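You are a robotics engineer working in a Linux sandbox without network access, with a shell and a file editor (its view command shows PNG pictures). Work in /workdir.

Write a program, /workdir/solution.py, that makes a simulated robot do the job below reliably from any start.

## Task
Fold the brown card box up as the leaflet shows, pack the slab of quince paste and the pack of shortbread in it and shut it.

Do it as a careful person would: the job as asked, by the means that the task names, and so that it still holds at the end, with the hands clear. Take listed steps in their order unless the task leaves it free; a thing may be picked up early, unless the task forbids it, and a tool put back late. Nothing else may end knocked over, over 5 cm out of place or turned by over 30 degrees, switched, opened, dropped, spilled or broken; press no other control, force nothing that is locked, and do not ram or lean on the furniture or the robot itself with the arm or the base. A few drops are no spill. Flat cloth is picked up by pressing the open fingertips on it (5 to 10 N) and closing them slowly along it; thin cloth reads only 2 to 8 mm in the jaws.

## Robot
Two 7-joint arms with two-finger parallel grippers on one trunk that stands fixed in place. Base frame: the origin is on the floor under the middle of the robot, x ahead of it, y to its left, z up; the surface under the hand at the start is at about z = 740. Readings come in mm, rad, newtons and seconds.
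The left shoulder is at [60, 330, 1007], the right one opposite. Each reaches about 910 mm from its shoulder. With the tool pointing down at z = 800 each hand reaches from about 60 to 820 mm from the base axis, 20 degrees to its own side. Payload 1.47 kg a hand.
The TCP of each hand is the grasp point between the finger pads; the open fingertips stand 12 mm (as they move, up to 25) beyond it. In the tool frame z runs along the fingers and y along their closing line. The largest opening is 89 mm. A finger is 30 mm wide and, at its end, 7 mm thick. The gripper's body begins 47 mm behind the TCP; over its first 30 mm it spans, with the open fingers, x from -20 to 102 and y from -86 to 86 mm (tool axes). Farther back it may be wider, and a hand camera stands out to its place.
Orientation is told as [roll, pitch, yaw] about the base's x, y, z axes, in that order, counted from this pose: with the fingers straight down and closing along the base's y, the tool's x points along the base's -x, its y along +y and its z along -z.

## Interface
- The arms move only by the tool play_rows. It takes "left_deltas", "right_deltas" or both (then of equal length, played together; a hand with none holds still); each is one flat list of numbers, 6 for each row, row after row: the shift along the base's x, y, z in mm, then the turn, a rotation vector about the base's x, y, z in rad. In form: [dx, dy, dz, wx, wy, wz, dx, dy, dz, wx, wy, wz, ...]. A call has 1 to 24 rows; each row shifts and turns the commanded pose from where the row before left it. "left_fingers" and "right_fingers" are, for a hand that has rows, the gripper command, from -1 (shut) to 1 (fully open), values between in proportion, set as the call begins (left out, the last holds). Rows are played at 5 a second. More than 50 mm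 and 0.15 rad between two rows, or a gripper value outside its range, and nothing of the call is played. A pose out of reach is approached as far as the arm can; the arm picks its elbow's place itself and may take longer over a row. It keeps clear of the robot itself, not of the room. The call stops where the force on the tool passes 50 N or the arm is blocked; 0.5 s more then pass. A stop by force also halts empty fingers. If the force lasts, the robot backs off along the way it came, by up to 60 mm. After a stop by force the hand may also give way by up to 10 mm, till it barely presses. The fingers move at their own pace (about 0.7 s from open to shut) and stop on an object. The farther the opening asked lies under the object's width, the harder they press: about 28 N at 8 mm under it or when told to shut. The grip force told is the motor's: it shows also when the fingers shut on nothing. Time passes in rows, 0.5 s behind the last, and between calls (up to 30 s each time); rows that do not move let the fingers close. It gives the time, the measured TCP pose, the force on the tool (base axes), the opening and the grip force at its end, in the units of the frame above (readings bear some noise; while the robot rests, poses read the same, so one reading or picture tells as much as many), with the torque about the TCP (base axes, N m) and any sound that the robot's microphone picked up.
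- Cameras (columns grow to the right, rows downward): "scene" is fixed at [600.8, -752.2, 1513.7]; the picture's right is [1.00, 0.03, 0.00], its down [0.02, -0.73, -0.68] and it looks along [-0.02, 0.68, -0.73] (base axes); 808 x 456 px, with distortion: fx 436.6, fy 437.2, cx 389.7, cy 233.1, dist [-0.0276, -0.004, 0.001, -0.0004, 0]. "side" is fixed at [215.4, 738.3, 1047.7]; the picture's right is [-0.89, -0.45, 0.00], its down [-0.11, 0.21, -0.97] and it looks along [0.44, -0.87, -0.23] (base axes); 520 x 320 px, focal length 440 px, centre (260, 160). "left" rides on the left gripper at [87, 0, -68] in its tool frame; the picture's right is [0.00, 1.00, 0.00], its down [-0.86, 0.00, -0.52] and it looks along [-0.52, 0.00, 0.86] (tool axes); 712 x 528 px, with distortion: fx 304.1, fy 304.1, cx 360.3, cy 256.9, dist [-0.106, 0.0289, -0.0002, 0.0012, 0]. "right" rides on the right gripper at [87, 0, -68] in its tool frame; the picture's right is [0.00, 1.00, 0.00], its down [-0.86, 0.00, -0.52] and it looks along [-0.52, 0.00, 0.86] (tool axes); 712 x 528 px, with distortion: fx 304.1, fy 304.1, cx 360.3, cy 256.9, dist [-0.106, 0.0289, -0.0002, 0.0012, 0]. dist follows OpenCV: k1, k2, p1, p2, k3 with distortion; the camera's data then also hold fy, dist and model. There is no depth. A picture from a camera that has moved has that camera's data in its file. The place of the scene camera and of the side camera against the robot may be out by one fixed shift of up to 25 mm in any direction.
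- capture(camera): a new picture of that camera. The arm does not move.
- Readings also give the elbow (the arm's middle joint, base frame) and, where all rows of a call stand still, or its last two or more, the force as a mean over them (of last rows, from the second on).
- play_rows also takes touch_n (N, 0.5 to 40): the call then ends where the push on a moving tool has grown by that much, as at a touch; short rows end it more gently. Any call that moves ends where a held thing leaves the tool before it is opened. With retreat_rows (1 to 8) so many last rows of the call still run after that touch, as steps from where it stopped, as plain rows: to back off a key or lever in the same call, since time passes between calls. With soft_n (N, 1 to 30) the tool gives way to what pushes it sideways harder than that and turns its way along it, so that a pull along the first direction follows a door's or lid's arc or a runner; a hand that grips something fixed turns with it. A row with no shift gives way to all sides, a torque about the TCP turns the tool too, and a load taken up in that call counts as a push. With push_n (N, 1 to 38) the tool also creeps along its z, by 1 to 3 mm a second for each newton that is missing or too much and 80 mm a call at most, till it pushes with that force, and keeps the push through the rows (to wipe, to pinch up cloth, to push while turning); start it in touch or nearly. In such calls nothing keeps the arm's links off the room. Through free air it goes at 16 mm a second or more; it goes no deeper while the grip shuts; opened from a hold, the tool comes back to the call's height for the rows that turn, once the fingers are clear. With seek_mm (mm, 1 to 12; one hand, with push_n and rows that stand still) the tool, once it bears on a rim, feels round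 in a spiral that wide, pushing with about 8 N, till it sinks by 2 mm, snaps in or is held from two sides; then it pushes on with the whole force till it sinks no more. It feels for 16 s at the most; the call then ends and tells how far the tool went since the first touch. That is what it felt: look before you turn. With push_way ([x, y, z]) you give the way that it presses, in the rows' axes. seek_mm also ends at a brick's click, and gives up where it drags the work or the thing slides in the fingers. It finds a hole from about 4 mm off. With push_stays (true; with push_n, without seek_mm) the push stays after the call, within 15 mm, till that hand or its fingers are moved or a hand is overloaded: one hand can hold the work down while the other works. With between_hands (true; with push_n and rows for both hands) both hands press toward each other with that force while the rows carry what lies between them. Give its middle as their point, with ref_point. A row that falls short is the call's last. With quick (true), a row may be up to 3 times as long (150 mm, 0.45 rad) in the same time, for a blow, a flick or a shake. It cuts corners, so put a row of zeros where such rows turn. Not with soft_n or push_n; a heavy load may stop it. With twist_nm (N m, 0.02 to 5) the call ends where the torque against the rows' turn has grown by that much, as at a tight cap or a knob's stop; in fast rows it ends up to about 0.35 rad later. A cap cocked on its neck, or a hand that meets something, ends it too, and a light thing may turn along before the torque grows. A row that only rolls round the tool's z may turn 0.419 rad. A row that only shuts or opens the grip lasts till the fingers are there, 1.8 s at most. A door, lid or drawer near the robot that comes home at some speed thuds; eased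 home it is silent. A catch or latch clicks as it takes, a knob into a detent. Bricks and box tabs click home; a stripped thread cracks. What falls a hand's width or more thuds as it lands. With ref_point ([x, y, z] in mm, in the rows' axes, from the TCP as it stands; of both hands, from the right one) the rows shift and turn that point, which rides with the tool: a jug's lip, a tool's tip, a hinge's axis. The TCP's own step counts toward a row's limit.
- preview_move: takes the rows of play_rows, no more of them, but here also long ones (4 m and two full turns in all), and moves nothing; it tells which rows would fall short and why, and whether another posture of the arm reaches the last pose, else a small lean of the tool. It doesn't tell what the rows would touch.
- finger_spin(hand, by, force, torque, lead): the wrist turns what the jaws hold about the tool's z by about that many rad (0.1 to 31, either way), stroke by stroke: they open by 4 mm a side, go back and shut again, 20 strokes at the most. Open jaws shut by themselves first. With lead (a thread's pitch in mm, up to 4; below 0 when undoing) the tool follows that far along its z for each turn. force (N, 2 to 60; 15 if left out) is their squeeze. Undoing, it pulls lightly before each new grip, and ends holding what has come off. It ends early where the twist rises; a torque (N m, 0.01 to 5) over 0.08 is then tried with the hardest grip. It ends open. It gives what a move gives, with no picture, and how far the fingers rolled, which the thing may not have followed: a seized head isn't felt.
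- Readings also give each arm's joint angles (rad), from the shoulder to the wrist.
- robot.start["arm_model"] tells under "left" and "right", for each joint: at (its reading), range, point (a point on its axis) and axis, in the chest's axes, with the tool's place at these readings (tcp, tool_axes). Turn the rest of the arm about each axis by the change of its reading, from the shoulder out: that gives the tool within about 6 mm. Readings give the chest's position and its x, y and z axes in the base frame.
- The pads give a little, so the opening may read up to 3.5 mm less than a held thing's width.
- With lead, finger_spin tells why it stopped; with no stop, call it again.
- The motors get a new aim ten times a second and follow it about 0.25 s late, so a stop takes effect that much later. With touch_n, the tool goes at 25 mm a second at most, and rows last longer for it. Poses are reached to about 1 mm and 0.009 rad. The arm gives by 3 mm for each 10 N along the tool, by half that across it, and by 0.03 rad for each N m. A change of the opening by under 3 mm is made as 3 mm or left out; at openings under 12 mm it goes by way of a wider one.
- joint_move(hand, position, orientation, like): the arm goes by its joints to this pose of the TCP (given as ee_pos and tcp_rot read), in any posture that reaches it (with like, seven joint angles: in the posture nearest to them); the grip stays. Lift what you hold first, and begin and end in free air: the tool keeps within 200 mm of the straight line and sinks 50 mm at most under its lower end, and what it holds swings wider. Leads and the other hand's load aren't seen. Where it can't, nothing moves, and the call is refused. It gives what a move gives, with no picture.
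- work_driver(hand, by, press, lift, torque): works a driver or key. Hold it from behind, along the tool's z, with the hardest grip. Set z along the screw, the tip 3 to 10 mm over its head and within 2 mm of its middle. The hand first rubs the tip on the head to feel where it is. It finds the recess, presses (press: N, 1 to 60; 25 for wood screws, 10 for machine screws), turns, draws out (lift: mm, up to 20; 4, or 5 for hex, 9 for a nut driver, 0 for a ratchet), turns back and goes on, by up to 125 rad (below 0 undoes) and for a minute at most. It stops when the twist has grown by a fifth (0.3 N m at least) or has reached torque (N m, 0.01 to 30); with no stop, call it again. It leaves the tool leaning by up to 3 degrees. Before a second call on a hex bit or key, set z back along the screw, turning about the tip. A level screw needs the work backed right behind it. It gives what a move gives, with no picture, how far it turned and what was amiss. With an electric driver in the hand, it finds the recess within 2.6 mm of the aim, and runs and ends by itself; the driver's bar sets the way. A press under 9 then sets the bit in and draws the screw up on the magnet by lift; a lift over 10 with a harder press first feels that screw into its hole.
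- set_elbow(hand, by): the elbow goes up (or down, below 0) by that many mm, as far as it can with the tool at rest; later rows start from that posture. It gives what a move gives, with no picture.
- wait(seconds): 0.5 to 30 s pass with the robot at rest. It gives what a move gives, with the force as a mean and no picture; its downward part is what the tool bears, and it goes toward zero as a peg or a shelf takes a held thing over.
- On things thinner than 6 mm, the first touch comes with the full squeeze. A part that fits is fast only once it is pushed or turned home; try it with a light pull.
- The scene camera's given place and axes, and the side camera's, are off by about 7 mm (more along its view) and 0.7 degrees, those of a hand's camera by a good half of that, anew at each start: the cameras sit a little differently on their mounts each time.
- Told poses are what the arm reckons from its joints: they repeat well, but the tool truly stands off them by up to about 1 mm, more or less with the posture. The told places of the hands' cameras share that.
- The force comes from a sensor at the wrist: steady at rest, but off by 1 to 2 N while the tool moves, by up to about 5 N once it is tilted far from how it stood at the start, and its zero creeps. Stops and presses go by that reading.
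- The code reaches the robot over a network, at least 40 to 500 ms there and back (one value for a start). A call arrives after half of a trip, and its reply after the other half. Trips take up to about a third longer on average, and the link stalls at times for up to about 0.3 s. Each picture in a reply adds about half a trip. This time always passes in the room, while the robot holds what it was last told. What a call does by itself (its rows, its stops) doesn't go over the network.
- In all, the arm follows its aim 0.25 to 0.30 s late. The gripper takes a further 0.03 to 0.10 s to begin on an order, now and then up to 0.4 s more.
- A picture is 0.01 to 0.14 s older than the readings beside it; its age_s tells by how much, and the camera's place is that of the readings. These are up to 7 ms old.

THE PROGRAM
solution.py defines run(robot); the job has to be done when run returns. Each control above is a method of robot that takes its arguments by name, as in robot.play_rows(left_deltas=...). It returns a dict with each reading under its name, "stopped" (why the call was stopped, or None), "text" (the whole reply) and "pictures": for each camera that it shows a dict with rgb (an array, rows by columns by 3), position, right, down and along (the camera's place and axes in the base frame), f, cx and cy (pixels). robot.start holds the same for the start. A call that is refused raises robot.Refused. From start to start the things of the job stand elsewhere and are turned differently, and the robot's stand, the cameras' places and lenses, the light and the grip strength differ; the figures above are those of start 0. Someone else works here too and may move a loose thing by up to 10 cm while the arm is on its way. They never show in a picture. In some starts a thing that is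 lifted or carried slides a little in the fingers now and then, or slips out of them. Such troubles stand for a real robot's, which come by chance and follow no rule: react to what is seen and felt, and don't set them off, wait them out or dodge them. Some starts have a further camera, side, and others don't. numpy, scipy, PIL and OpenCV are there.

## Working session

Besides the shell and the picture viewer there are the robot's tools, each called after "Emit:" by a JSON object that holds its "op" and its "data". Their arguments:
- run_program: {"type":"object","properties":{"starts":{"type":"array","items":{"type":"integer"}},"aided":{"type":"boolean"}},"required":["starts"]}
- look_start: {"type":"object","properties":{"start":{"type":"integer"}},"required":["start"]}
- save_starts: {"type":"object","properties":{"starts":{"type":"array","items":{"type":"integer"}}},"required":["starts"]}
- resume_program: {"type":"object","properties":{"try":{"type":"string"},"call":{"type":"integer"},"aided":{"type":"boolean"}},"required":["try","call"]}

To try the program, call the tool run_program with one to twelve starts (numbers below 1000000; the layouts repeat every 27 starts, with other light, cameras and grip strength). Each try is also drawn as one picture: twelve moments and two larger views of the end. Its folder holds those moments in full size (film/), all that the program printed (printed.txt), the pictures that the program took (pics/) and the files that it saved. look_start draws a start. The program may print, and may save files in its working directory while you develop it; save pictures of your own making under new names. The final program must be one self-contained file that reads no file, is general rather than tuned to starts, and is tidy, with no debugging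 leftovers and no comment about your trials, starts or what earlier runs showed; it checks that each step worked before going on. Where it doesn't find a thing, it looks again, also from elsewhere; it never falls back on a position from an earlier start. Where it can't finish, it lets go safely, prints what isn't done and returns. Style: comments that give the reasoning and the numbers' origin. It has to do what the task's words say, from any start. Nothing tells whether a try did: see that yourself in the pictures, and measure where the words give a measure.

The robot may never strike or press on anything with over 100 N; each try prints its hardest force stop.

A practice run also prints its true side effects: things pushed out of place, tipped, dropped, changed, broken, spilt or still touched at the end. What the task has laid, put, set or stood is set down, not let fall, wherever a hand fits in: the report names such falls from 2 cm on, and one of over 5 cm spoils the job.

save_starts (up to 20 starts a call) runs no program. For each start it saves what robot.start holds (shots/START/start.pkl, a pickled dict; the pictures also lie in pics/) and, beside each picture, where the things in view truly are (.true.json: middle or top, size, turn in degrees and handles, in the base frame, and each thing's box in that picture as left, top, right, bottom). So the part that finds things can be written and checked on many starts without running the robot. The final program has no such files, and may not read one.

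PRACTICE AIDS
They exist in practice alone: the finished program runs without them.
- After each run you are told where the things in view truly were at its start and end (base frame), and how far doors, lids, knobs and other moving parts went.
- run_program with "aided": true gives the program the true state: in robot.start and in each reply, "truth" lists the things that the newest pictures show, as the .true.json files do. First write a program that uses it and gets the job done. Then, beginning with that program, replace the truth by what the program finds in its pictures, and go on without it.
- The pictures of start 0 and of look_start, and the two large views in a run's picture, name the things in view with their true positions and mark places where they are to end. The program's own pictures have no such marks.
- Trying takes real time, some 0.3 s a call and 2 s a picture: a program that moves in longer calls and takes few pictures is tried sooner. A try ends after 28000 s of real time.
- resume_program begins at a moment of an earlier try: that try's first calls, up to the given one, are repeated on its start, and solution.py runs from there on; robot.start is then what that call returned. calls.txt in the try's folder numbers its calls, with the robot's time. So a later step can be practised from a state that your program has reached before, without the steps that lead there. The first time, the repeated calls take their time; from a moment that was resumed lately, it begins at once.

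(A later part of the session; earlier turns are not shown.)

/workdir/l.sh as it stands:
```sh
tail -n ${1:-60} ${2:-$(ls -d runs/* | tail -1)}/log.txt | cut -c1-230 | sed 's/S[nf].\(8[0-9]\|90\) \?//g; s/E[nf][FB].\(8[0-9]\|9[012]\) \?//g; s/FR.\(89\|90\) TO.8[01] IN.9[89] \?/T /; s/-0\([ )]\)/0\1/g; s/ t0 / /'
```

```bash
cd /workdir; cat p4.py
```

```text
# ------------------------------------------------------------------------------------------------
# The job

DWELL = 12.0    # s. A crease keeps half of its fold at once, and somewhat more if held for this long:
KEEPS = 0.58
FORK = 43.0     # opening of a hand that stands astride a corner of the blank
HOLD = 36.0     # the holding hand's press: the table's grip then outweighs most of a folding push


class Crease:
    """Hand poses round a level crease that lies on the table; `out` points along the flat panel."""

    def __init__(self, box, at, out, spin):
        self.box, self.at, self.out, self.spin = box, vec(*at, 0), vec(*out, 0), spin

    def outwards(self):
        return self.box.axes() @ self.out

    def pad(self, distance, height, lean=4.0, width=OPEN, which=1):
        """The tip of the outer pad (which=1) or of the inner one (-1), so far out and so high."""
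        point = self.at + distance * self.out + height * UP
        return self.box.pose(point, self.spin, lean * self.out[:2], width, which * width / 2 * self.out[:2])

    def on_panel(self, angle, radius, lean, width, which=1, drop=0.0):
        """That pad's tip against its face of the panel, when the panel stands at `angle`."""
        distance, height = radius * polar(angle) + CARD / 2 * polar(angle - 90 * which)
        return self.pad(distance, height + CARD / 2 - drop, lean, width, which)


class Job:
    def __init__(self, robot):
        self.rig = Rig(robot)
        self.arms = self.rig.left, self.rig.right
        self.eyes = Eyes(self.rig)
        self.box = Box()
        self.goods = [Slab('slab of quince paste', QUINCE), Slab('pack of shortbread', SHORTBREAD)]
        self.packed = []
        self.front_arm = self.lid_arm = None

    # --- looking --------------------------------------------------------------------------------

    def outlook(self, arm, x=520, y=250):
        """High over the table, with the camera looking nearly straight down."""
        return vec(x, y * arm.side, TABLE + 370, 0, -24, 0)

    def survey(self):
        """Find the box and the goods from above; what is not seen is sought from other places."""
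        pictures = []
        for spot in ((520, 250), (600, 450), (470, 130)):
            self.rig.play({arm: arm.path(arm.raised(170), self.outlook(arm, *spot), step=40) for arm in self.arms})
            pictures += [self.eyes.take(arm) for arm in self.arms]
            self.eyes.map_table(pictures)
            missing = [] if self.eyes.find_box(self.box, pictures) else ['box']
            for slab in self.goods:
                if slab not in self.packed:
                    slab.floor = 0.0
                    if not self.eyes.find_slab(slab, pictures, vec(620, 0), 750, least=0.55):
                        missing.append(slab.name)
            if not missing:
                return
        raise Failed(f'the {missing[0]} is nowhere to be seen')

    def look(self, arm, share=0.3):
        """Correct the box's place by a picture; False if the box is not where it was."""
        return self.eyes.fit(self.box, [self.eyes.take(arm)], share)

    def check_fold(self, arm, name, angles):
        """How far a crease stands folded, or None if it stands at none of these angles."""
        return self.eyes.measure_fold(self.box, name, self.eyes.take(arm), angles)

    # --- getting ready --------------------------------------------------------------------------

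    def find_all(self):
        self.rig.play({arm: arm.path(arm.raised(370), np.r_[450, 300 * arm.side, TABLE + 370, arm.aim[3:]])
                       for arm in self.arms})
        for arm in self.arms:
            arm.unwind(self.outlook(arm))
        self.survey()
        self.front_arm, self.lid_arm = self.arms[::-1] if self.box.mirror > 0 else self.arms

    def work_place(self):
        """Near the edge, so that the far side is in reach and clear of the leaflet."""
        return vec(self.eyes.table_edge + np.clip(590 - self.eyes.table_edge, 65, 108), -120 * self.box.mirror, 0)

    def nearer_arm(self, slab):
        return self.rig.left if slab.place[1] > self.box.place[1] + 74 * self.box.mirror else self.rig.right

    def slide_slab(self, arm, slab, target):
        """Drag a slab by its top: the pads grip it better than the table does."""
        lean = arm.lean_to_reach(slab.place)
        arm.travel(hand_pose(slab.point(110), 0, lean), 150, width=OPEN)
        if not self.approach(arm, slab, lambda height: hand_pose(slab.point(height), 0, lean), (90, 45)):
            return
        arm.move(hand_pose(slab.point(SLAB[2] + 12), 0, lean), width=0, step=8)
        if arm.touch(hand_pose(slab.point(SLAB[2] - 5), 0, lean)):
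            arm.load(6 * UP, rows=4)
            arm.push(-UP, 6, arm.path(shifted(arm.aim, np.r_[target - slab.place[:2], 0]), step=10))
            slab.place[:2] = target
        arm.let_off(60 * UP)

    def clear_the_way(self):
        """Slide each of the goods out of the ground that the blank and the fingers will sweep."""
        for _ in range(6):
            stages = np.linspace(self.box.place, self.work_place(), 12)
            room = distance_to(painted([o for place in stages for o in Box(place, self.box.mirror).outlines()]))
            in_the_way = [slab for slab in self.goods if room[painted(slab.outlines())].min() < 30]
            if not in_the_way:
                return
            slab = in_the_way[0]
            arm = self.nearer_arm(slab)
            free = self.eyes.bare | (distance_to(painted(slab.outlines())) < 25)
            radius = np.linalg.norm(SLAB[:2]) / 2
            fits = (room > radius + 40) & (distance_to(~free) > radius + 10)
            fits &= np.hypot(MAP_X - arm.shoulder[0], MAP_Y - arm.shoulder[1]) < 670
            fits &= (MAP_Y - slab.place[1]) * arm.side > -20
            if not fits.any():
                raise Failed(f'no free place for the {slab.name}')
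            best = np.argmin(np.hypot(MAP_X - slab.place[0], MAP_Y - slab.place[1])[fits])
            self.slide_slab(arm, slab, vec(MAP_X[fits][best], MAP_Y[fits][best]))
            self.survey()
        raise Failed('the goods could not be moved clear of the blank')

    def corner_fork(self, arm, su, sv):
        """Poses for a hand whose two fingertips stand on the table astride a corner of the blank's end.

        One fingertip is at the side edge; the other stays 3 mm off the end, for squeezed card buckles.
        """
        out = unit(vec(su, sv))
        middle = vec(57 * su, 339) if sv > 0 else vec(65 * su, -190.5)
        lean = np.linalg.norm(arm.lean_to_reach(self.box.world((*(middle + 30 * out), 0))))
        lean = -1.2 * lean * su * out       # only along the fingers' width, so that both tips stay down

        def at(place, back=0.0, height=0.0):
            point = (*(middle + back * out), height)
            return Box(place, self.box.mirror).pose(point, 45 * su * sv, lean, FORK, -FINGER_WIDE / 2 * out)
        return at

    def place_blank(self):
        """Push the blank to the work place by two corners; fingertips on top of it would only slip."""
        for _ in range(5):
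            self.clear_the_way()
            start, target = self.box.place.copy(), self.work_place()
            error = target - start
            if abs(error[0]) < 6 and abs(error[1]) < 15 and abs(error[2]) < 2:
                return
            # How far each end must go across the blank. Pushing one end swings the other back by 0.4 of it.
            across = error[:2] @ polar(start[2] + error[2] / 2) - self.box.mirror * np.radians(error[2]) * vec(-175, 325)
            sides = np.where(across + 0.4 * across[::-1] > 0, -1, 1)
            forks = {arm: self.corner_fork(arm, su, sv) for arm, su, sv in zip((self.front_arm, self.lid_arm), sides, (-1, 1))}
            self.rig.play({arm: arm.path(at(start, 18, 200), at(start, 18, 30), at(start, 18, 9), step=35)
                           for arm, at in forks.items()}, dict.fromkeys(forks, FORK))
            for arm, at in forks.items():
                arm.tare()
                # Just clear of the table. A corner may overhang it, and then the hand has nothing to touch.
                arm.move(shifted(arm.aim, 0.6 * UP) if arm.touch(at(start, 18, -3)) else at(start, 18, 1.3))
            count = int(max(np.linalg.norm(error[:2]) / 8, abs(error[2]) / 1.5)) + 2
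            stages = [(start, back) for back in (12, 6, 0)] + [(place, 0) for place in np.linspace(start, target, count)]
            stages += [(target, 0), (target, 5), (target, 10)]
            self.rig.play({arm: [arm.aim + at(*stage) - at(start, 18) for stage in stages] for arm, at in forks.items()},
                          touch_n=8.0)
            self.survey()
        raise Failed('the blank could not be slid to the work place')

    def calibrate(self):
        """Look at the blank from three sides with each hand; that shows how the cameras sit."""
        pictures = []
        for arm, other, views in ((self.lid_arm, self.front_arm, ((0, 90, 150, -90), (-10, 150, 200, 0), (0, 150, 120, 90))),
                                  (self.front_arm, self.lid_arm, ((0, -20, 120, 90), (-10, -30, 200, 0), (0, -30, 130, -90)))):
            self.park(other)
            for u, v, z, spin in views:
                arm.travel(self.box.pose((u, v, z), spin), 150, width=OPEN)
                pictures.append(self.eyes.take(arm))
        return self.eyes.fit(self.box, pictures, 0.85, (10.0, 10.0, 3.0), mounts=True)

    def get_ready(self):
        for _ in range(3):
            self.place_blank()
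            if self.calibrate():
                return
            self.survey()
        raise Failed('the blank could not be measured')

    def park(self, arm, spin=0.0):
        arm.travel(self.box.pose((-20, 450 if arm is self.lid_arm else -310, 200), spin), 170)

    # --- holding --------------------------------------------------------------------------------

    def hold(self, arm, v, lean, width=40.0, force=HOLD, level=None):
        """Press the card down at (0, v), leaning along v, away from where the other hand works."""
        if level is None:
            level = CARD + FINGER_WIDE / 2 * abs(polar(lean)[1])    # a leaning finger stands on its corner
        def at(height):
            return self.box.pose((0, v, level + height), 90 * np.sign(lean), (0, lean), width)
        for _ in range(3):
            arm.travel(at(90), 130, width=width)
            if self.look(arm, 0.5):
                break
            self.survey()
            if self.box.is_flat():
                self.get_ready()
            self.park(self.front_arm if arm is self.lid_arm else self.lid_arm)
        else:
            raise Failed('the box was lost from sight')
        arm.move(at(8), step=15)
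        if not arm.touch(at(-8), 3.0):
            raise Failed('the box was not under the holding hand')
        arm.press = force
        arm.load(force * UP, push_stays=True)

    def brace(self, holder, reaction):
        """Set the sideways force on the holding hand, so that a push does not shift the blank."""
        for _ in range(3):
            error = holder.force() - reaction
            if np.linalg.norm(error[:2]) < 2.5 and error[2] > 0.8 * holder.press:
                break
            aim = shifted(holder.aim, holder.compliance() @ (error * (1, 1, 0)))
            holder.attempt(*[aim] * 4, push_n=holder.press, push_way=[0.0, 0.0, -1.0], push_stays=True)

    # --- folding --------------------------------------------------------------------------------

    def meet_edge(self, arm, crease, length):
        """Set the outer pad down beside a flat panel and bring it up to the panel's edge."""
        arm.move(crease.pad(length + 7, 30), crease.pad(length + 7, 5), step=15, width=OPEN)
        arm.touch(crease.pad(length + 7, -2), step=1)
        arm.push(-crease.outwards(), 4)

    def prise(self, arm, holder, crease, length, force, angle):
        """No finger gets under flat card: press a pad against its edge and lift it by friction."""
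        out = crease.outwards()
        arm.travel(crease.pad(length + 7, 90), 110, width=OPEN)
        self.brace(holder, -7 * out)
        for _ in range(4):
            self.look(arm)
            self.meet_edge(arm, crease, length)
            arm.load(force * out, rows=5)
            arc = [shifted(arm.aim, length * ((polar(a)[0] - 1) * out + polar(a)[1] * UP)) for a in np.linspace(0, angle, 19)[1:]]
            arm.push(-out, force, arc)
            lifted = arm.force() @ out > 3
            arm.let_off(20 * out + (0 if lifted else 15) * UP)
            if lifted:
                self.brace(holder, -2 * out)
                return
            arm.move(crease.pad(length + 7, 90))
        raise Failed('a panel slipped off the pad each time')

    def fold_up(self, arm, holder, name, crease, length, radius, force, over, least):
        """Fold a flat panel up, and on to `over` degrees, till it stays at `least` or more by itself."""
        width, lean = 35.0, 12.0

        def pad(distance, height):
            return crease.pad(distance, height, lean, width)

        def on_panel(angle):
            return crease.on_panel(angle, radius, lean * np.clip((over - angle) / (over - 90), 0, 1), width)

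        stands = None
        for _ in range(3):
            if stands is None:
                self.prise(arm, holder, crease, length, force, 40)
                self.box.folds[name] = 19.0
                self.look(arm)
                arm.move(pad(length + 10, 45), pad(length + 10, 30), step=10, width=width)
                arm.move(pad(length + 8, 3), step=10)
                # The edge now stands clear of the table and rides up the pad, till the tip is behind the panel.
                arm.move(*[crease.on_panel(a, length - 2, lean, width, drop=9) for a in range(14, 47, 4)],
                         pad(0.43 * length, 0.58 * length), pad(0.25 * length, radius - 2), on_panel(90), step=7)
            else:
                astride = length * polar(stands)[0] + 10
                arm.move(pad(astride, length + 20), pad(astride, radius), on_panel(90), step=7)
                over += 4
            arm.move(*[on_panel(a) for a in np.linspace(90, over, 9)], step=7)
            arm.move(*[shifted(arm.aim, (on_panel(over) - arm.pose())[:3])] * 2)   # make up what the arm gives
            self.rig.wait(DWELL)
            arm.reckon_aim()
            arm.move(*[crease.on_panel(a, radius, 0, width) for a in np.linspace(over, 85, 7)],
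                     crease.pad(20, radius, 0, width), step=8)
            arm.move(crease.pad(20, 110, 0, width), step=15)
            self.box.folds[name] = KEEPS * over
            stands = self.check_fold(arm, name, np.arange(40, 116, 0.75))
            if stands is not None and stands >= least:
                return
        raise Failed('a panel would not stay folded')

    def fold_sides(self):
        self.park(self.front_arm, -90)
        self.hold(self.lid_arm, 45, 25)
        for su in (1, -1):
< truncated lines 288-316 >
...ear would not stay folded in')

    def fold_ears(self):
        self.hold(self.lid_arm, 235, 25, force=25)
        for su, sv, over in ((-1, -1, 150), (1, -1, 150), (1, 1, 156), (-1, 1, 156)):
            self.fold_ear(su, sv, over)
        self.park(self.front_arm)
        self.lid_arm.let_off(90 * UP)

    def raise_front(self, crease):
        """Stand the front wall up, with the wall top and the inner wall in line above it."""
        arm, length = self.front_arm, INNER_END - HALF
        self.prise(arm, self.lid_arm, Crease(self.box, (0, -146), (0, -1), 0), INNER_END - 146, 11, 50)
        # The edge has sprung back only part way, so a second stroke has the pad well below it.
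        self.meet_edge(arm, crease, length)
        start, out = arm.aim, crease.outwards()
        arm.move(*[shifted(start, z * UP - out * (length - np.sqrt((length - min(4, z / 10)) ** 2 - (z + 4) ** 2)))
                   for z in range(4, 65, 4)])

        # A leaning finger slides in to the front wall itself: a push farther out would fold the wall top.
        def at(angle, radius, width=30.0):
            return crease.on_panel(angle, radius, np.clip(80 - angle, 0, 42), width)

        arm.move(*[crease.pad(distance, 64, lean) for distance, lean in zip(np.linspace(82, 76, 7), np.linspace(8, 42, 7))],
                 at(38, 75, OPEN), step=5)
        arm.move(at(38, 72), step=8, width=30)
        arm.move(at(38, 49), *[at(angle, 49) for angle in range(40, 96, 5)], step=7)
        self.rig.wait(3)

    def crease_wall_top(self, crease):
        """Crease the wall top by pulling the front wall out from under the fork that holds the inner wall.

        A crease softens once it gives, so of the two close ones only the first to give takes the
        fold. If that is the inner wall's, the wall cannot be rolled far enough for the tabs.
        """
        arm, width = self.front_arm, 16.0
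        arm.move(crease.pad(8, 48, 0, 30), step=5)
        arm.move(crease.pad(8, 48, 0, width), crease.pad(8, 48, 0, width), step=3, width=width)
        arm.move(*[crease.on_panel(a, 47, -25 * min(1, (85 - a) / 70), width, -1) for a in np.linspace(85, 1, 24)])
        self.rig.wait(10)
        arm.move(crease.pad(42, 35, 0, width, -1), step=5)
        arm.move(arm.aim, width=60)
        arm.move(crease.pad(40, 120, 0, width, -1), step=10)
        self.box.folds.update(front=35.0, top=44.0)
        return self.check_fold(arm, 'top', np.arange(0, 90, 2.0))

    def tuck_inner_wall(self, crease, again):
        """The inner finger rolls the inner wall over and down; the jaws then shut on the double wall."""
        arm, width = self.front_arm, 42.0

        def behind(front, top, lean, gap=0.0):
            distance, height = WALL * polar(front) + 36 * polar(front + top) + (CARD / 2 + gap) * polar(front + top - 90)
            return crease.pad(distance, height + CARD / 2, lean, width, -1)

        if again:
            # Once rolled, the walls spring back to a hook; the outer finger stands that up.
            arm.move(crease.pad(52, 110, 30, 60), crease.pad(52, 38, 30, 60), step=12, width=60)
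            arm.move(crease.pad(17, 45, 30, width), step=5, width=width)
        else:
            arm.move(shifted(behind(35, 45, 40, 25), 60 * UP), width=width)
            arm.move(behind(35, 45, 40, 25), behind(35, 45, 40), step=10)
            arm.move(behind(60, 52, 40), behind(88, 60, 36), step=5)
            arm.move(behind(89, 75, 28), behind(90, 90, 20), step=3)
        arm.move(crease.pad(2, 44, 8, width), crease.pad(2, 36, 0, width), crease.pad(2, 6, 0, width), step=2, swing=2.3)
        # The tabs scrape over the base; the fingers rise as they shut, which lifts the inner wall a little.
        for width, height in ((30, 7), (22, 10), (16, 13), (10, 13), (0, 12)):
            arm.move(*[crease.pad(2, height, 0, max(width, 10))] * 4, width=width)
        # Pushed down as the grip eases, the pads slip and draw the inner wall's tabs into their slots.
        arm.move(shifted(arm.aim, -arm.compliance() @ (28 * UP)), step=3)
        arm.move(*[arm.aim] * 4, width=30)
        arm.move(crease.pad(2, 100, 0, 10))
        self.box.folds.update(front=90.0, top=77.0, inner=102.0)
        self.box.folds.update({name: 89.0 for name in PANELS if name[0] == 'side' or name[::2] == ('ear', -1)})
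        self.look(arm)

    def press_tabs_home(self):
        arm = self.front_arm
        arm.move(self.box.pose((0, -81, RIM + 12), 0), width=0)
        arm.tare()
        arm.touch(self.box.pose((0, -81, RIM - 8), 0), 3.0)
        for force in (12, 20):
            if self.rig.heard.count('click') < 2:
                arm.load(force * UP, rows=8)
        arm.let_off(60 * UP)
        return self.rig.heard.count('click') >= 2

    def fold_front(self):
        self.hold(self.lid_arm, 50, 28, width=0, force=28)
        crease = Crease(self.box, (0, -HALF), (0, -1), 0)
        self.rig.heard = ''
        self.raise_front(crease)
        self.crease_wall_top(crease)
        for attempt in range(3):
            self.tuck_inner_wall(crease, again=attempt > 0)
            if self.press_tabs_home():
                break
        else:
            raise Failed('the tabs of the inner wall did not click into their slots')
        self.park(self.front_arm, -90)
        self.lid_arm.let_off(110 * UP)

    def fold_wings_and_flap(self):
        """Crease them while the table still backs the lid.

        The wings must stand square by themselves to pass inside the side walls. The flap is left
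        springy, for only its push on the inner wall keeps the lid down.
        """
        self.park(self.lid_arm, 90)
        self.hold(self.front_arm, 165, -25)
        for su in (1, -1):
            crease = Crease(self.box, (su * LID_HALF, 255), (su, 0), 90)
            self.fold_up(self.lid_arm, self.front_arm, ('wing', su), crease, WING, 34, 17, over=155, least=86)
        crease = Crease(self.box, (0, LID_END), (0, 1), 0)
        self.fold_up(self.lid_arm, self.front_arm, 'flap', crease, FLAP, 37, 17, over=108, least=54)
        self.park(self.lid_arm)
        self.front_arm.let_off(120 * UP)

    def hold_front_wall(self):
        self.hold(self.front_arm, -HALF - CARD / 2, -30, force=20, level=RIM)

    def lift_lid(self):
        """Lift the lid by its flap. The pull keeps the lid's own crease straight, so the back wall's gives."""
        arm = self.lid_arm

        def at(angle, back=0.0):
            # The hand lags the flap a little, which spares the wrist and steadies the lid's crease.
            slope = 0.8 * angle + self.box.folds['flap']
            v, z = (HALF, CARD / 2) + (WALL + LID + np.clip(angle / 10, 0, 1)) * polar(angle) + (18 + back) * polar(slope)
            return self.box.pose((0, v, z), 0, (0, 90 - slope))

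        for _ in range(3):
            stands = self.box.folds['back']
            arm.travel(at(stands, 80), 130, width=36)
            arm.move(at(stands), step=12)
            arm.move(at(stands), width=0)
            arm.move(*[at(a) for a in np.linspace(stands, 70, 25)[1:]])
            self.rig.wait(3)
            arm.move(*[at(a) for a in np.linspace(70, 28, 9)[1:]])
            arm.move(at(28), width=40)
            arm.move(at(28, 80))
            self.box.folds['flap'] = min(self.box.folds['flap'], 58.0)
            if self.lid_stands_raised():
                return
        raise Failed('the back wall would not stay raised')

    def lid_stands_raised(self):
        """It springs back to about 23 degrees; from 17 on a finger gets under it to swing it shut."""
        return (self.check_fold(self.lid_arm, 'back', np.arange(-2, 46, 1.0)) or 0) > 17

    def raise_back_wall(self):
        self.hold_front_wall()
        self.lift_lid()
        self.park(self.lid_arm)
        self.front_arm.let_off(90 * UP)
        self.park(self.front_arm)

    # --- packing --------------------------------------------------------------------------------

    def approach(self, arm, slab, pose_at, heights):
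        """Come down over a slab in stages and look at each; False if it is no longer there."""
        for height in heights:
            arm.move(pose_at(height), step=20)
            before = slab.place.copy()
            seen = self.eyes.find_slab(slab, [self.eyes.take(arm)], before[:2], 120)
            if not seen or np.linalg.norm((slab.place - before)[:2]) > 20:
                arm.move(shifted(arm.aim, 80 * UP))
                return False
        arm.tare()
        return True

    def grasp(self, arm, slab):
        """Take a slab across its width; False if it was not where it had been seen."""
        def at(height):
            return hand_pose(slab.point(height), spin + wrapped(slab.place[2] - spin, 180), width=SLAB[1])

        spin = wrapped(slab.place[2], 180)
        arm.travel(at(110), 190, width=78)
        if not self.approach(arm, slab, at, (90, 32)):
            return False
        arm.move(at(26), step=8)
        if not arm.touch(at(4), 3.0, step=4):
            arm.move(at(4), width=SLAB[1] - 9)
            if abs(arm.read('width') - SLAB[1]) < 5:
                return True
        arm.move(arm.aim, width=78)
        arm.move(shifted(arm.aim, 100 * UP))
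        return False

    def carry_in(self, arm, slab, v_down, v_end):
        """Carry a slab into the tray and set it down; False if it slipped out on the way."""
        def at(v, height):
            return self.box.pose((0, v, CARD + 4 + height), 0, width=SLAB[1]) - askew

        askew = np.zeros(6)
        height = 165 if arm is self.lid_arm else 75     # over the raised lid, or over the front wall
        lifted = np.r_[arm.aim[:2], TABLE + 7 + height, arm.aim[3:]]
        for poses, step in (([shifted(arm.aim, 12 * UP)], 4), ([lifted, at(v_down, height), at(v_down, 70)], 20)):
            if arm.attempt(*poses, step=step, carrying=True) or arm.read('width') < SLAB[1] - 5:
                return False
        # The slab may have slid along between the fingers.
        picture = self.eyes.take(arm)
        self.eyes.fit(self.box, [picture], 0.3)
        slab.floor = CARD + 70
        if self.eyes.find_slab(slab, [picture], arm.aim[:2], 50) and abs(slab.place[0] - arm.aim[0]) > 5:
            askew[0] = slab.place[0] - arm.aim[0]
        arm.tare()
        arm.move(at(v_down, 70))
        arm.attempt(at(v_down, 4), step=5, touch_n=4.0, carrying=True)
        arm.attempt(shifted(arm.aim, (v_end - v_down) * self.box.axes()[:, 1]), step=4, carrying=True)
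        arm.touch(at(v_end, -4), step=1.5)
        arm.move(arm.aim, width=SLAB[1] + 7)
        arm.move(shifted(arm.aim, 100 * UP), step=20)
        return True

    def lies_in_tray(self, arm, slab, v):
        """Look whether a slab lies flat and square in its half of the tray."""
        slab.floor = CARD
        if not self.eyes.find_slab(slab, [self.eyes.take(arm)], self.box.world((0, v, 0))[:2], 40, least=0.55):
            return False
        off = self.box.local(slab.place) - (0, v)
        return abs(off[0]) < 12 and abs(off[1]) < 15 and abs(wrapped(slab.place[2] - self.box.place[2], 180)) < 8

    def pack(self, slab, v_down, v_end):
        for _ in range(7):
            arm = self.nearer_arm(slab)
            out = slab.place[:2] - arm.shoulder
            if np.linalg.norm(out) > 700:
                self.slide_slab(arm, slab, arm.shoulder + 660 * unit(out))
            elif self.grasp(arm, slab) and self.carry_in(arm, slab, v_down, v_end) and self.lies_in_tray(arm, slab, v_end):
                self.packed.append(slab)
                self.park(arm)
                return
            self.survey()
        raise Failed(f'the {slab.name} is not packed')

    def pack_goods(self):
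        # The hand's links keep the first slab 20 mm from the front; the second nudges it on.
        self.pack(self.goods[0], -18, -19)
        self.pack(self.goods[1], 48, 38)

    # --- shutting -------------------------------------------------------------------------------

    def on_lid(self, gape, along, off=CARD / 2):
        """(v, z) of a place on the lid when it is `gape` degrees from shut and the back wall stands."""
        return (HALF, WALL + CARD / 2) + along * polar(180 - gape) + off * polar(90 - gape)

    def shut_lid(self):
        """The lid hand swings the lid over and backs the back wall; the other hand tucks the flap in."""
        arm, other = self.lid_arm, self.front_arm

        def pusher(point, lean=30.0):
            return self.box.pose((0, *point), 0, (0, lean), OPEN, (0, -OPEN / 2 - FINGER_THICK))

        def behind_lid(angle, radius):
            return pusher((HALF, CARD / 2) + radius * polar(angle) + CARD / 2 * polar(angle - 90))

        def closing(gape):
            # Low down, the hand turns with the lid and its rear finger stands just behind the back wall.
            lean = min(30, gape + 8)
            low = ((OPEN + FINGER_THICK) * polar(lean)[0] - 3) / polar(min(gape, 22))[0]
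            return pusher(self.on_lid(gape, np.interp(gape, (45, 80), (low, 131))), lean)

        def guide(point):
            return self.box.pose((0, *point), -90, (0, -30), 40, (0, FINGER_WIDE / 2))

        def on_flap(fold):
            return guide(self.on_lid(22, LID, 0) + 32 * polar(158 + fold) + CARD / 2 * polar(68 + fold))

        self.hold_front_wall()
        arm.travel(pusher((350, 200)), 200, width=OPEN)
        if not self.lid_stands_raised():
            self.lift_lid()
            arm.travel(pusher((350, 200)), 200, width=OPEN)
        arm.move(pusher((335, 55)), step=20)
        arm.move(pusher((275, 55)), *[behind_lid(*at) for at in ((35, 198), (50, 193), (60, 190), (75, 188), (90, 186))], step=11)
        arm.move(*[closing(gape) for gape in np.arange(85, 32, -2.5)])
        other.let_off(self.box.axes() @ (0, -45, 80))
        arm.move(*[closing(gape) for gape in range(32, 21, -2)])
        other.move(on_flap(30), step=10)
        other.move(*[on_flap(fold) for fold in np.linspace(30, 105, 16)])
        gapes = np.linspace(21, 12, 10)
        self.rig.play({arm: [closing(gape) for gape in gapes],
                       other: [guide((-70.5, np.interp(gape, (17, 22), (71, 85)))) for gape in gapes]})
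        other.move(guide((-85, 75)), guide((-130, 130)), step=6)
        arm.move(*[closing(gape) for gape in range(11, -2, -1)])
        self.rig.wait(5)
        arm.move(shifted(arm.aim, self.box.axes() @ (0, 6, 12)), step=2)
        arm.move(shifted(arm.aim, self.box.axes() @ (0, 40, 120)))
        self.box.folds.update(back=88.0, lid=93.0, flap=87.0)
        self.look(arm)
        shut = (self.check_fold(arm, 'lid', np.arange(50, 97, 1.0)) or 0) > 83
        self.park(other)
        self.park(arm)
        if not shut:
            raise Failed('the lid does not stay shut')

    def steps(self):
        return [self.find_all, self.get_ready, self.fold_sides, self.fold_ears, self.fold_front,
                self.fold_wings_and_flap, self.raise_back_wall, self.pack_goods, self.shut_lid]
```

```bash
cd /workdir; sed -n 283,320p p4.py; cat dev.py
```

```text
    def fold_sides(self):
        self.park(self.front_arm, -90)
        self.hold(self.lid_arm, 45, 25)
        for su in (1, -1):
            # Beyond 142 degrees the ears would be bent back by the panels that still lie flat.
            crease = Crease(self.box, (su * HALF, -45), (su, 0), -90)
            self.fold_up(self.front_arm, self.lid_arm, ('side', su), crease, WALL, 42, 15, over=141, least=74)
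        self.lid_arm.let_off(90 * UP)

    def fold_ear(self, su, sv, over):
        """Turn an ear with the nearly shut fingers as a fork: a push would only bend the side over."""
        arm = self.front_arm

        def at(angle, height=28):
            along, across = 38 * polar(angle)
            return self.box.pose((su * (HALF - across), sv * (EAR_HINGE + along), height), su * sv * (angle - 90))

        stands = 0.0
        for _ in range(3):
            arm.travel(at(stands, 95), 95, width=45)
            self.look(arm)
            arm.move(at(stands), step=15)
            arm.move(at(stands), width=9)
            arm.move(*[at(a) for a in np.linspace(stands, over, 22)])
            self.rig.wait(DWELL)
            arm.move(*[at(a) for a in np.linspace(over, 85, 9)])
            arm.move(at(85), at(85), at(85, 95), step=20, width=25)
            self.box.folds['ear', su, sv] = 86.0
            stands = self.check_fold(arm, ('ear', su, sv), np.arange(30, 116, 1.0)) or 0.0
            self.box.folds['ear', su, sv] = stands
            if stands > 75:
                return
        raise Failed('an ear would not stay folded in')

    def fold_ears(self):
        self.hold(self.lid_arm, 235, 25, force=25)
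        for su, sv, over in ((-1, -1, 150), (1, -1, 150), (1, 1, 156), (-1, 1, 156)):
# ---- development only
import json,sys,traceback
LOG=open('log.txt','w'); META=open('meta.jsonl','w')
def log(*a): print(*a,file=LOG,flush=True)
I=lambda a,d=0:' '.join(f'{x:.{d}f}' for x in a)
def tname(name,m):
    if isinstance(name,str): return {'base':'','front':'front wall','top':'wall top','inner':'inner wall','back':'back wall','lid':'lid','flap':'lid flap'}[name]
    if name[0]=='tab': return 'none'
    lr='right' if name[1]*m>0 else 'left'
    return lr+{'side':' side','wing':' lid wing','ear':(' back ear' if name[-1]>0 else ' front ear')}[name[0]]
def short(n): return n[:2].upper() if isinstance(n,str) else n[0][0].upper()+'nf'[n[1]>0]+('FB'[n[2]>0] if len(n)>2 else '')
class Truth:
    def __init__(s): s.T={}; s.fresh=set(); s.box=Box(); s.first=True
    def note(s,r):
        t=r.get('truth')
        if not t: return
        t={x['name'].replace('brown card box','').strip():x for x in (t['things'] if isinstance(t,dict) else t)}
        s.T.update(t); s.fresh=set(t)
        if '' not in t: return
        c=vec(*t['']['centre'][:2])
        if s.first:
            k=[k for k in('back wall','lid','front wall','left back ear','right back ear') if k in t]
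            if not k: return
            s.box.mirror=float(np.sign((t[k[0]]['pivot'][1]-c[1])*(-1 if k[0]=='front wall' else 1))); s.first=False
        m=s.box.mirror
        for n in PANELS:
            if n!='base' and tname(n,m) in t: s.box.folds[n]=t[tname(n,m)]['now']
        b0=Box(); b0.folds=s.box.folds; fr=b0.frames(); P=[0j]; Q=[complex(*c)]
        for n,(par,at,out,ol) in PANELS.items():
            if n!='base' and tname(n,m) in t and (par=='base' or abs(s.box.folds['back'])<1 and abs(s.box.folds['lid'])<1 and n in('lid','flap')):
                p=fr[par][0]@at+fr[par][1]; P.append(complex(p[0],m*p[1])); Q.append(complex(*t[tname(n,m)]['pivot'][:2]))
        P,Q=np.array(P),np.array(Q); y0=wrapped(t['']['yaw'],90) if abs(wrapped(t['']['yaw'],90))<35 or len(P)<2 else None
        z=((Q-Q.mean())*np.conj(P-P.mean())).sum()
        if y0 is not None: z+=1e4*np.exp(1j*np.radians(y0))
        o=Q.mean()-P.mean()*z/abs(z); s.box.place=vec(o.real,o.imag,np.degrees(np.angle(z)))
    def line(s):
        return f"| {I(s.box.place)} t{s.T['']['tilt']} "+' '.join(f"{short(n)}{'=' if tname(n,s.box.mirror) in s.fresh else '?'}{a:.0f}" for n,a in s.box.folds.items() if abs(a)>2.4) if '' in s.T else ''
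TR=Truth()
def caller():
    f=sys._getframe(1); who=[]
    while f and len(who)<2:
        if isinstance(f.f_locals.get('self'),Job) and f.f_code.co_name[0]!='<': who.append(f.f_code.co_name)
        f=f.f_back
    return '/'.join(who)
class DevRig(Rig):
    n=0; job=None; prev=''
    def call(s,control,**a):
        r=super().call(control,**a); s.n+=1; TR.note(r)
        if control=='capture':
            print(json.dumps(dict(n=s.n,cam=a['camera'],tag=caller(),place=TR.box.place.tolist(),mirror=TR.box.mirror,folds=list(TR.box.folds.values()),T={k:v for k,v in TR.T.items() if k in TR.fresh and 'moves' not in v},
                est=s.job.box.place.tolist(),estfolds=list(s.job.box.folds.values()),arms={x.name:[x.pose().tolist(),float(x.read('width'))] for x in(s.left,s.right)})),file=META,flush=True)
            return r
        f=sys._getframe(1); who=[]
        while f and len(who)<1:
            if isinstance(f.f_locals.get('self'),Job): who.append(f'{f.f_code.co_name}:{f.f_lineno}')
            f=f.f_back
        b=s.job.box; B=b.axes(); out=[]
        for x in(s.left,s.right):
            F=x.force()@B; h='H' if x is s.job.lid_arm else 'F' if x is s.job.front_arm else x.name[0]
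            if x.name+'_deltas' in a or a.get('hand')==x.name: out.append(f"{h}({I((x.pose()[:3]-b.world((0,0,0)))@B)}) f({I(F)}) w{x.read('width'):.0f}")
            elif np.linalg.norm(F)>1.5: out.append(f"{h}f({I(F)})")
        extra=[l[:130] for l in r['text'].split('\n') if not re.match(r'(time|chest|truth|stop|(left|right)(_| joints allow))',l)]
        st=r['stopped']; t=TR.line(); t,s.prev=('' if t==s.prev else t),t
        log(BASE+s.n,*who,*out,*extra,'' if not st else 'TOUCH' if 'as was asked' in st else 'LEFT' if 'held thing left' in st else 'STOP '+st[:120],t)
        return r
    tag=''
Rig=DevRig
def errs(job):
    b=job.box
    if '' not in TR.fresh or TR.first: return I(b.place,1)
    return 'err '+I(b.place-TR.box.place,1)
class DevEyes(Eyes):
    counts=score=0
    def fit(s,box,pictures,share,*a,**k):
        p=box.place.copy(); ok=super().fit(box,pictures,share,*a,**k); t=TR.line(); t,s.rig.prev=('' if t==s.rig.prev else t),t
        log('   fit',ok,I(s.counts),'moved',I(box.place-p,1),errs(s.rig.job),*([I(c.mount,1) for c in s.cameras.values()] if len(pictures)>5 else []),t); return ok
    def find_slab(s,slab,*a,**k):
        ok=super().find_slab(slab,*a,**k); t=TR.T.get(slab.name)
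        log('   slab',slab.name[:4],ok,f'{s.score:.2f}',I(slab.place) if slab.place is not None else '',*(['true',I(t['centre']),t['yaw'],'tilt',t['tilt']] if t else [])); return ok
    def measure_fold(s,box,name,*a):
        r=super().measure_fold(box,name,*a); log('   fold',short(name),r and round(r,1),f'{s.score:.2f}'); return r
    def map_table(s,P):
        f=s.table_edge is None; super().map_table(P)
        if f: log('   edge',s.table_edge)
Eyes=DevEyes
def state(j):
    return dict(place=j.box.place.tolist(),mirror=j.box.mirror,folds=[float(x) for x in j.box.folds.values()],edge=j.eyes.table_edge and float(j.eyes.table_edge),cams=[[c.mount.tolist(),c.table.tolist()] for c in j.eyes.cameras.values()],
        goods=[[None if g.place is None else g.place.tolist(),g.floor,g in j.packed] for g in j.goods],arms=[[a.aim.tolist(),a.zero.tolist(),a.press] for a in j.arms],heard=j.rig.heard)
def restore(j,S):
    j.box.place=vec(*S['place']); j.box.mirror=S['mirror']; j.box.folds=dict(zip(PANELS,S['folds'])); j.eyes.table_edge=S['edge']; j.rig.heard=S['heard']
    for c,(m,t) in zip(j.eyes.cameras.values(),S['cams']): c.mount,c.table=vec(*m),vec(*t)
    for g,(p,f,k) in zip(j.goods,S['goods']):
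        g.place,g.floor=vec(*p),f
        if k: j.packed.append(g)
    for a,(p,z,f) in zip(j.arms,S['arms']): a.aim,a.zero,a.press=vec(*p),vec(*z),f
    j.front_arm,j.lid_arm=j.arms[::-1] if j.box.mirror>0 else j.arms; j.eyes.bare=MAP_X>S['edge']
STATES=open('states.jsonl','w')
def traced(name):
    f=getattr(Job,name)
    def g(s,*a,**k):
        log('==',name,BASE+s.rig.n,f"{s.rig.reply['time']:.0f}s"); print(json.dumps([BASE+s.rig.n,name,state(s)]),file=STATES,flush=True); return f(s,*a,**k)
    g.__name__=name; setattr(Job,name,g)
for n in 'get_ready calibrate fold_sides fold_ears fold_front crease_wall_top tuck_inner_wall press_tabs_home fold_wings_and_flap raise_back_wall pack carry_in shut_lid'.split(): traced(n)
BASE=0; STATE=None
ARM_MODEL={'left': {'at': [0.0127, 0.2234, 0.3046, 1.746, -0.0714, 1.1839, -2.8042], 'point': [[60.0, 330.0, 0.0], [60.0, 330.0, 0.0], [124.9, 329.2, 285.7], [173.5, 312.8, 274.6], [502.2, 203.4, 216.7], [502.2, 203.4, 216.7], [573.8, 178.3, 119.6]], 'axis': [[0.0, 0.0, -1.0], [0.0127, 0.9999, 0.0], [-0.2215, 0.0028, -0.9751], [0.3046, 0.9502, -0.0665], [-0.8736, 0.3064, 0.3781], [0.3309, 0.9437, -0.0004], [0.001, 0.0001, 1.0]], 'tcp': [573.6, 178.3, -30.2]}, 'right': {'at': [-1.121, 0.5714, 1.5563, 1.7996, -0.584, 1.3706, -2.5779], 'point': [[60.0, -330.0, 0.0], [60.0, -330.0, 0.0], [128.9, -472.7, 246.5], [176.4, -450.4, 246.0], [494.0, -300.6, 241.4], [494.0, -300.6, 241.4], [558.3, -260.0, 144.4]], 'axis': [[0.0, 0.0, 1.0], [0.9006, 0.4347, 0.0], [0.2351, -0.487, 0.8412], [-0.3525, 0.7638, 0.5407], [0.8288, 0.5231, -0.1985], [-0.5337, 0.8457, 0.0003], [0.0001, 0.0005, -1.0]], 'tcp': [558.3, -259.9, -5.3]}}
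EXP=None
def run(robot):
    global BASE
    resumed=robot.start['time']>1
    if resumed:
        robot.start.setdefault('arm_model',ARM_MODEL); TR.first=False; TR.box.mirror=STATE['mirror']
    else: BASE=0
    TR.note(robot.start); job=Job(robot); job.rig.job=job
    if resumed: restore(job,STATE)
    try:
        for step in (EXP(job) if resumed else job.steps()): step()
        log('DONE',TR.line(),[(TR.T[g.name]['centre'],TR.T[g.name]['yaw']) for g in job.goods if g.name in TR.T])
    except Exception as e:
        log('FAILED',traceback.format_exc()[-500:] if not isinstance(e,Failed) else e); print('FAILED',e)
```

```bash
cd /workdir; for r in 39 45 46; do sh l.sh 22 runs/051_start$r; done; sh l.sh 16 runs/051_start33
```

```text
180 raise_front:1033 Hf(1 2 26) F(0 -72 51) f(0 -5 3) w31  | 558 -109 -1 FR=92 TO=13 EnF=98 Sf=79 EfF=97 
181 raise_front:1034 Hf(1 2 26) Ff(0 -5 2)  | 558 -109 -1 FR=92 TO=13 EnF=100 Sf=79 EfF=99 
== crease_wall_top 181 470s
182 crease_wall_top:1043 Hf(0 2 26) F(-1 -81 48) f(0 -2 -1) w31  | 558 -109 -1 FR=82 TO=13 Sf=79 
183 crease_wall_top:1044 Hf(1 2 27) F(0 -87 48) f(-1 -1 0) w16  | 558 -109 -1 FR=83 TO=13 Sf=79 
184 crease_wall_top:1045 Hf(0 2 28) F(1 -142 9) f(-2 -1 5) w16  | 558 -109 -1 TO=92 IN=11 Sf=79 
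185 crease_wall_top:1046 Hf(0 2 28) Ff(-1 -1 5)  | 558 -109 -1 TO=94 IN=10 Sf=79 
186 crease_wall_top:1047 Hf(0 2 28) F(0 -137 36) f(0 -1 0) w16  | 558 -109 -1 FR=25 TO=55 Sf=79 
187 crease_wall_top:1048 Hf(0 2 28) F(1 -137 35) f(0 0 0) w60  | 558 -109 -1 FR=24 TO=54 Sf=79 
188 crease_wall_top:1049 Hf(0 2 28) F(0 -135 121) f(0 0 0) w60  
   fold TO 41.5 25.00
== tuck_inner_wall 189 495s
190 tuck_inner_wall:1066 Hf(0 2 28) F(0 -179 111) f(0 0 0) w42  
191 tuck_inner_wall:1067 Hf(0 2 28) F(0 -155 53) f(0 0 -1) w42  | 558 -109 -1 FR=30 TO=61 Sf=79 
192 tuck_inner_wall:1068 Hf(0 2 28) F(1 -76 64) f(1 -2 2) w43  | 558 -109 -1 FR=83 TO=64 IN=3 Sf=79 EfF=93 
193 tuck_inner_wall:1069 Hf(0 2 28) F(1 -69 53) f(-2 -2 7) w44  | 558 -109 -1 FR=92 TO=71 IN=11 EnF=107 EfF=110 
194 tuck_inner_wall:1070 Hf(0 2 28) F(1 -68 13) f(0 -2 6) w42  | 558 -109 -1 FR=90 TO=98 IN=44 
195 tuck_inner_wall:1070 Hf(0 2 28) F(1 -68 6) f(0 -2 4) w42  | 558 -109 -1 FR=90 TO=98 IN=44 
196 tuck_inner_wall:1073 Hf(0 2 28) F(-1 -74 5) f(-1 0 0) w31  | 558 -109 -1 FR=89 TO=91 IN=66 
197 tuck_inner_wall:1073 Hf(-1 3 29) F(0 -78 9) f(0 1 -5) w22  | 558 -109 -1 t2 FR=89 TO=74 IN=92 
198 tuck_inner_wall:1073 Hf(-1 1 3) F(2 -82 14) f(0 -1 0) w16 STOP stopped in row 4 (left hand): the force on the tool passed its limit at 50 N (the readings are from after the stop); the | 557 -109 -1 FR=89 TO=72 IN=101 
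FAILED the right hand was blocked
182 raise_front:1034 Ff(-1 -4 1) Hf(0 2 27)  | 510 107 0 FR=91 TO=15 EnF=93 Sf=79 EfF=93 
== crease_wall_top 182 540s
183 crease_wall_top:1043 F(0 -81 48) f(0 -2 0) w30 Hf(0 2 27)  | 510 107 0 FR=81 TO=15 Sf=79 
184 crease_wall_top:1044 F(0 -87 49) f(0 -2 -1) w16 Hf(0 2 27)  | 510 107 0 FR=82 TO=15 Sf=79 
185 crease_wall_top:1045 F(2 -142 10) f(-2 0 5) w15 Hf(0 2 27)  | 510 107 0 TO=91 IN=11 Sf=79 
186 crease_wall_top:1046 Ff(-1 0 5) Hf(0 2 27)  | 510 107 0 TO=93 IN=10 Sf=79 
187 crease_wall_top:1047 F(0 -137 36) f(-1 0 1) w15 Hf(1 2 27)  | 510 107 0 FR=25 TO=55 Sf=79 
188 crease_wall_top:1048 F(1 -137 35) f(0 0 0) w60 Hf(0 2 28)  | 510 107 0 FR=24 TO=54 Sf=79 
189 crease_wall_top:1049 F(-1 -134 120) f(0 0 0) w60 Hf(0 1 27)  
   fold TO 40.9 25.00
== tuck_inner_wall 190 567s
191 tuck_inner_wall:1066 F(0 -179 109) f(2 -1 0) w42 Hf(0 2 27)  
192 tuck_inner_wall:1067 F(0 -154 54) f(2 -1 0) w42 Hf(0 1 27)  | 510 107 0 FR=30 TO=60 Sf=79 
193 tuck_inner_wall:1068 F(1 -77 64) f(1 -4 2) w42 Hf(0 2 27)  | 510 107 0 FR=81 TO=66 IN=3 Sf=79 
194 tuck_inner_wall:1069 F(1 -67 53) f(0 1 9) w43 Hf(-1 2 27)  | 510 107 0 FR=89 TO=71 IN=14 EnF=105 EfF=108 
195 tuck_inner_wall:1070 F(1 -68 11) f(0 -1 3) w42 Hf(-1 2 27)  | 510 107 0 FR=89 TO=95 IN=48 
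196 tuck_inner_wall:1070 F(0 -68 5) f(0 0 2) w42 Hf(-1 3 27)  | 510 107 0 FR=88 TO=95 IN=48 
197 tuck_inner_wall:1073 F(0 -73 5) f(0 1 -1) w30 Hf(-1 2 27) LEFT | 510 108 0 FR=89 TO=95 IN=63 
198 tuck_inner_wall:1073 F(0 -73 6) f(2 0 -4) w30 Hf(-1 2 27)  | 510 108 1 FR=89 TO=95 IN=62 
199 tuck_inner_wall:1073 F(-1 -77 9) f(0 2 -4) w23 Hf(-2 2 28)  | 510 108 1 t2 FR=89 TO=74 IN=91 
200 tuck_inner_wall:1073 F(1 -82 12) f(0 -2 0) w11 Hf(-1 1 1) STOP stopped in row 4 (right hand): the force on the tool passed its limit at 50 N (the readings are from after the stop); th | 509 107 1 FR=90 TO=70 IN=109 En
FAILED the left hand was blocked
165 crease_wall_top:1045 F(1 -141 9) f(-1 0 4) w16 Hf(0 3 29)  | 513 111 1 TO=92 IN=11 Sf=79 
166 crease_wall_top:1046 Ff(0 0 4) Hf(0 3 28)  | 513 111 1 TO=94 IN=10 Sf=79 
167 crease_wall_top:1047 F(1 -136 36) f(0 0 0) w16 Hf(0 3 28)  | 513 111 1 FR=26 TO=55 Sf=79 
168 crease_wall_top:1048 F(1 -137 36) f(0 0 0) w60 Hf(0 3 28)  | 513 111 1 FR=24 TO=54 Sf=79 
169 crease_wall_top:1049 F(0 -135 120) f(0 0 0) w60 Hf(0 3 28)  
   fold TO 40.0 25.00
== tuck_inner_wall 170 449s
171 tuck_inner_wall:1066 F(1 -179 110) f(0 0 0) w42 Hf(-1 3 29)  
172 tuck_inner_wall:1067 F(-1 -155 53) f(0 -1 0) w42 Hf(0 2 28)  | 513 111 1 FR=30 TO=61 Sf=79 
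173 tuck_inner_wall:1068 F(0 -76 65) f(-1 -2 3) w42 Hf(0 3 28)  | 513 111 1 FR=85 TO=62 EnF=94 Sf=79 EfF=95 
174 tuck_inner_wall:1069 F(1 -68 54) f(-1 0 7) w42 Hf(0 3 28)  | 513 111 1 FR=91 TO=73 IN=10 EnF=108 EfF=110 
175 tuck_inner_wall:1070 F(1 -67 13) f(0 -1 4) w42 Hf(0 3 28)  | 513 111 1 FR=90 TO=98 IN=43 
176 tuck_inner_wall:1070 F(0 -67 6) f(0 0 3) w42 Hf(0 3 28)  | 513 111 1 FR=90 TO=98 IN=44 
177 tuck_inner_wall:1073 F(-1 -73 5) f(-1 2 0) w32 Hf(0 3 28)  | 513 111 1 FR=89 TO=97 IN=59 
178 tuck_inner_wall:1073 F(-1 -77 8) f(0 4 -5) w25 Hf(0 2 28)  | 513 111 1 t2 FR=89 TO=89 IN=74 
179 tuck_inner_wall:1073 F(-1 -80 11) f(0 3 -5) w18 Hf(0 2 29)  | 513 111 1 t3 FR=89 TO=75 IN=96 BA=3 
180 tuck_inner_wall:1073 F(-1 -83 12) f(0 3 -5) w12 Hf(0 2 29)  | 513 112 1 t3 FR=90 TO=70 IN=108 BA=3 
181 tuck_inner_wall:1073 F(-1 -85 9) f(1 2 -8) w10 Hf(0 2 28)  | 513 112 1 t2 FR=90 TO=70 IN=110 
182 tuck_inner_wall:1075 F(-2 -85 3) f(3 0 8) w9 Hf(1 0 26)  | 512 112 1 FR=90 TO=70 IN=110 
183 tuck_inner_wall:1076 F(-2 -85 3) f(0 1 1) w30 Hf(0 1 27)  | 512 112 1 FR=89 TO=73 IN=96 
184 tuck_inner_wall:1077 F(-9 -86 20) f(-1 0 0) w30 STOP stopped in row 3 (right hand): the force on the tool passed its limit at 50 N (the readings are from after the stop); th | 511 115 1 FR=89 TO=70 IN=93 EnB=
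FAILED the left hand was blocked
130 fold_ear:996 Hf(0 -1 25) F(85 114 62) f(0 0 0) w44 right hand out of reach, approached as far as the arm can: row 3 (row 3: joint 1 at its end (1 is at the shoulder); short by 7.0 m  
131 fold_ear:997 Hf(0 -1 25) F(87 116 53) f(1 0 3) w9 right hand out of reach, approached as far as the arm can: row 1 (row 1: joint 1 at its end (1 is at the shoulder); short by 6.0 m  | 569 -114 0 t1 Sn=79 
132 fold_ear:998 Hf(-1 -1 25) F(86 116 44) f(1 0 0) w9 right hand out of reach, approached as far as the arm can: row 1 (row 1: joint 1 at its end (1 is at the shoulder); short by 19.0   | 569 -114 0 Sn=79 
FAILED ped']
              ~~~~~~~~~^^^^^^^^^^^^^^^^^^^^^^^^^^^^^^^^
  File "solution.py", line 1355, in call
    r=super().call(control,**a); s.n+=1; TR.note(r)
  File "solution.py", line 87, in call
    reply = getattr(self.robot, control)(**arguments)
    return self._answer()
           ~~~~~~~~~~~~^^
Refused: row 1 steps farther than a row can; nothing moved
```

```bash
cd /workdir; ls runs/051_start39 runs/051_start39/film; tail -5 runs/051_start39/calls.txt | cut -c1-700; tail -5 runs/051_start46/calls.txt | cut -c1-700; cat runs/051_start39/printed.txt | tail -5 | cut -c1-300; grep -h STOP runs/0[345]*/log.txt | cut -c1-200 | tail -30
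```

```text
runs/051_start39:
calls.txt
film
film.png
log.txt
meta.jsonl
pics
printed.txt
solution.py
states.jsonl

runs/051_start39/film:
00_0s.png
01_29s.png
02_53s.png
03_86s.png
04_112s.png
05_145s.png
06_176s.png
07_234s.png
08_286s.png
09_358s.png
10_434s.png
11_520s.png
194 512.6 s play_rows
195 513.8 s play_rows
196 515.9 s play_rows
197 517.9 s play_rows
198 519.7 s play_rows
180 474.2 s play_rows
181 475.7 s play_rows
182 477.8 s play_rows
183 480.4 s play_rows
184 481.5 s play_rows
FAILED the right hand was blocked
2 free r(-7 165 33) F(-1 -0 0) w40 STOP row 7 (right hand): the held thing left the tool; the commanded pose  | 556 -124 742 y1 t0 FW=90 IW=99 LBE=89 LLW=96 LS=89 LF=103 RBE=88 RLW=97 RS=89 WT=80
8 free r(-2 -110 75) F(-1 -1 0) w40 STOP row 5 (right hand): the held thing left the tool; the commanded pose  | 557 -124 741 y1 t0 BW=90 FW=90 IW=99 LBE?90 LFE=90 LLW=96 LS=89 L=48 LF=102 RFE=90 RLW=
27 free r(-2 -90 59) F(-1 -1 0) w40 STOP row 3 (right hand): the held thing left the tool; the commanded pose  | 557 -124 742 y1 t0 FW=90 IW=99 LBE=89 LFE=90 LS=89 RBE=88 RFE=90 RS=89 WT=80
21 free r(-1 -90 59) F(-1 -1 0) w40 STOP row 3 (right hand): the held thing left the tool; the commanded pose  | 557 -124 742 y1 t0 FW=90 IW=99 LBE=89 LFE=90 LS=89 RBE=88 RFE=90 RS=89 WT=80
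63 free r(-5 165 31) F(-1 -0 0) w40 STOP row 6 (right hand): the held thing left the tool; the commanded pose  | 557 -124 742 y2 t0 FW=90 IW=99 LBE=89 LFE?90 LLW=91 LS=89 LF=63 RBE=88 RFE?90 RLW=92 RS
81 free r(-1 -89 56) F(-1 -1 1) w40 STOP row 3 (right hand): the held thing left the tool; the commanded pose  
89 carry r(123 -371 80) F(-0 -0 0) w46 STOP row 5 (right hand): the held thing left the tool; the commanded pose  
100 grip l(61 451 5) F(-0 -1 3) w48 STOP row 1 (left hand): the held thing left the tool; the commanded pose i 
14 free r(-2 -89 58) F(-1 -1 0) w40 STOP row 3 (right hand): the held thing left the tool; the commanded pose  | 558 -124 741 y2 t0 BW=23 FW=90 IW=99 LBE=89 LFE=90 LLW=91 LS=89 LF=57 RBE=88 RFE=90 RLW
41 grip l(61 449 8) F(0 -0 2) w44 STOP row 1 (left hand): the held thing left the tool; the commanded pose i 
14 free r(-2 -91 58) F(-1 -1 -0) w40 STOP row 3 (right hand): the held thing left the tool; the commanded pose  
23 place_blank:549 H(2 470 -12) f(-18 -1 15) w49 F(38 -98 9) f(1 0 -0) w43 STOP stopped in row 2 (left hand): the force on the tool passed its limit at 50 N (the readings are from after the stop); the
75 brace:587 H(-3 45 9) f(-0 1 4) w40 STOP stopped in row 4 (left hand): the arm was blocked; the commanded pose is now the measured one | 619 -123 -0 t0 Sf=15
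185 tuck_inner_wall:729 Hf(-1 -0 2) F(2 -82 10) f(1 2 1) w17 STOP stopped in row 4 (left hand): the force on the tool passed its limit at 50 N (the readings are from after the stop); the | 559 -119 0 
198 tuck_inner_wall:1073 Hf(-1 1 3) F(2 -82 14) f(0 -1 -0) w16 STOP stopped in row 4 (left hand): the force on the tool passed its limit at 50 N (the readings are from after the stop); the | 557 -109 
200 tuck_inner_wall:1073 F(1 -82 12) f(0 -2 0) w11 Hf(-1 1 1) STOP stopped in row 4 (right hand): the force on the tool passed its limit at 50 N (the readings are from after the stop); th | 509 107 1 
184 tuck_inner_wall:1077 F(-9 -86 20) f(-1 -0 -0) w30 STOP stopped in row 3 (right hand): the force on the tool passed its limit at 50 N (the readings are from after the stop); th | 511 115 1 t0 FR=89
```

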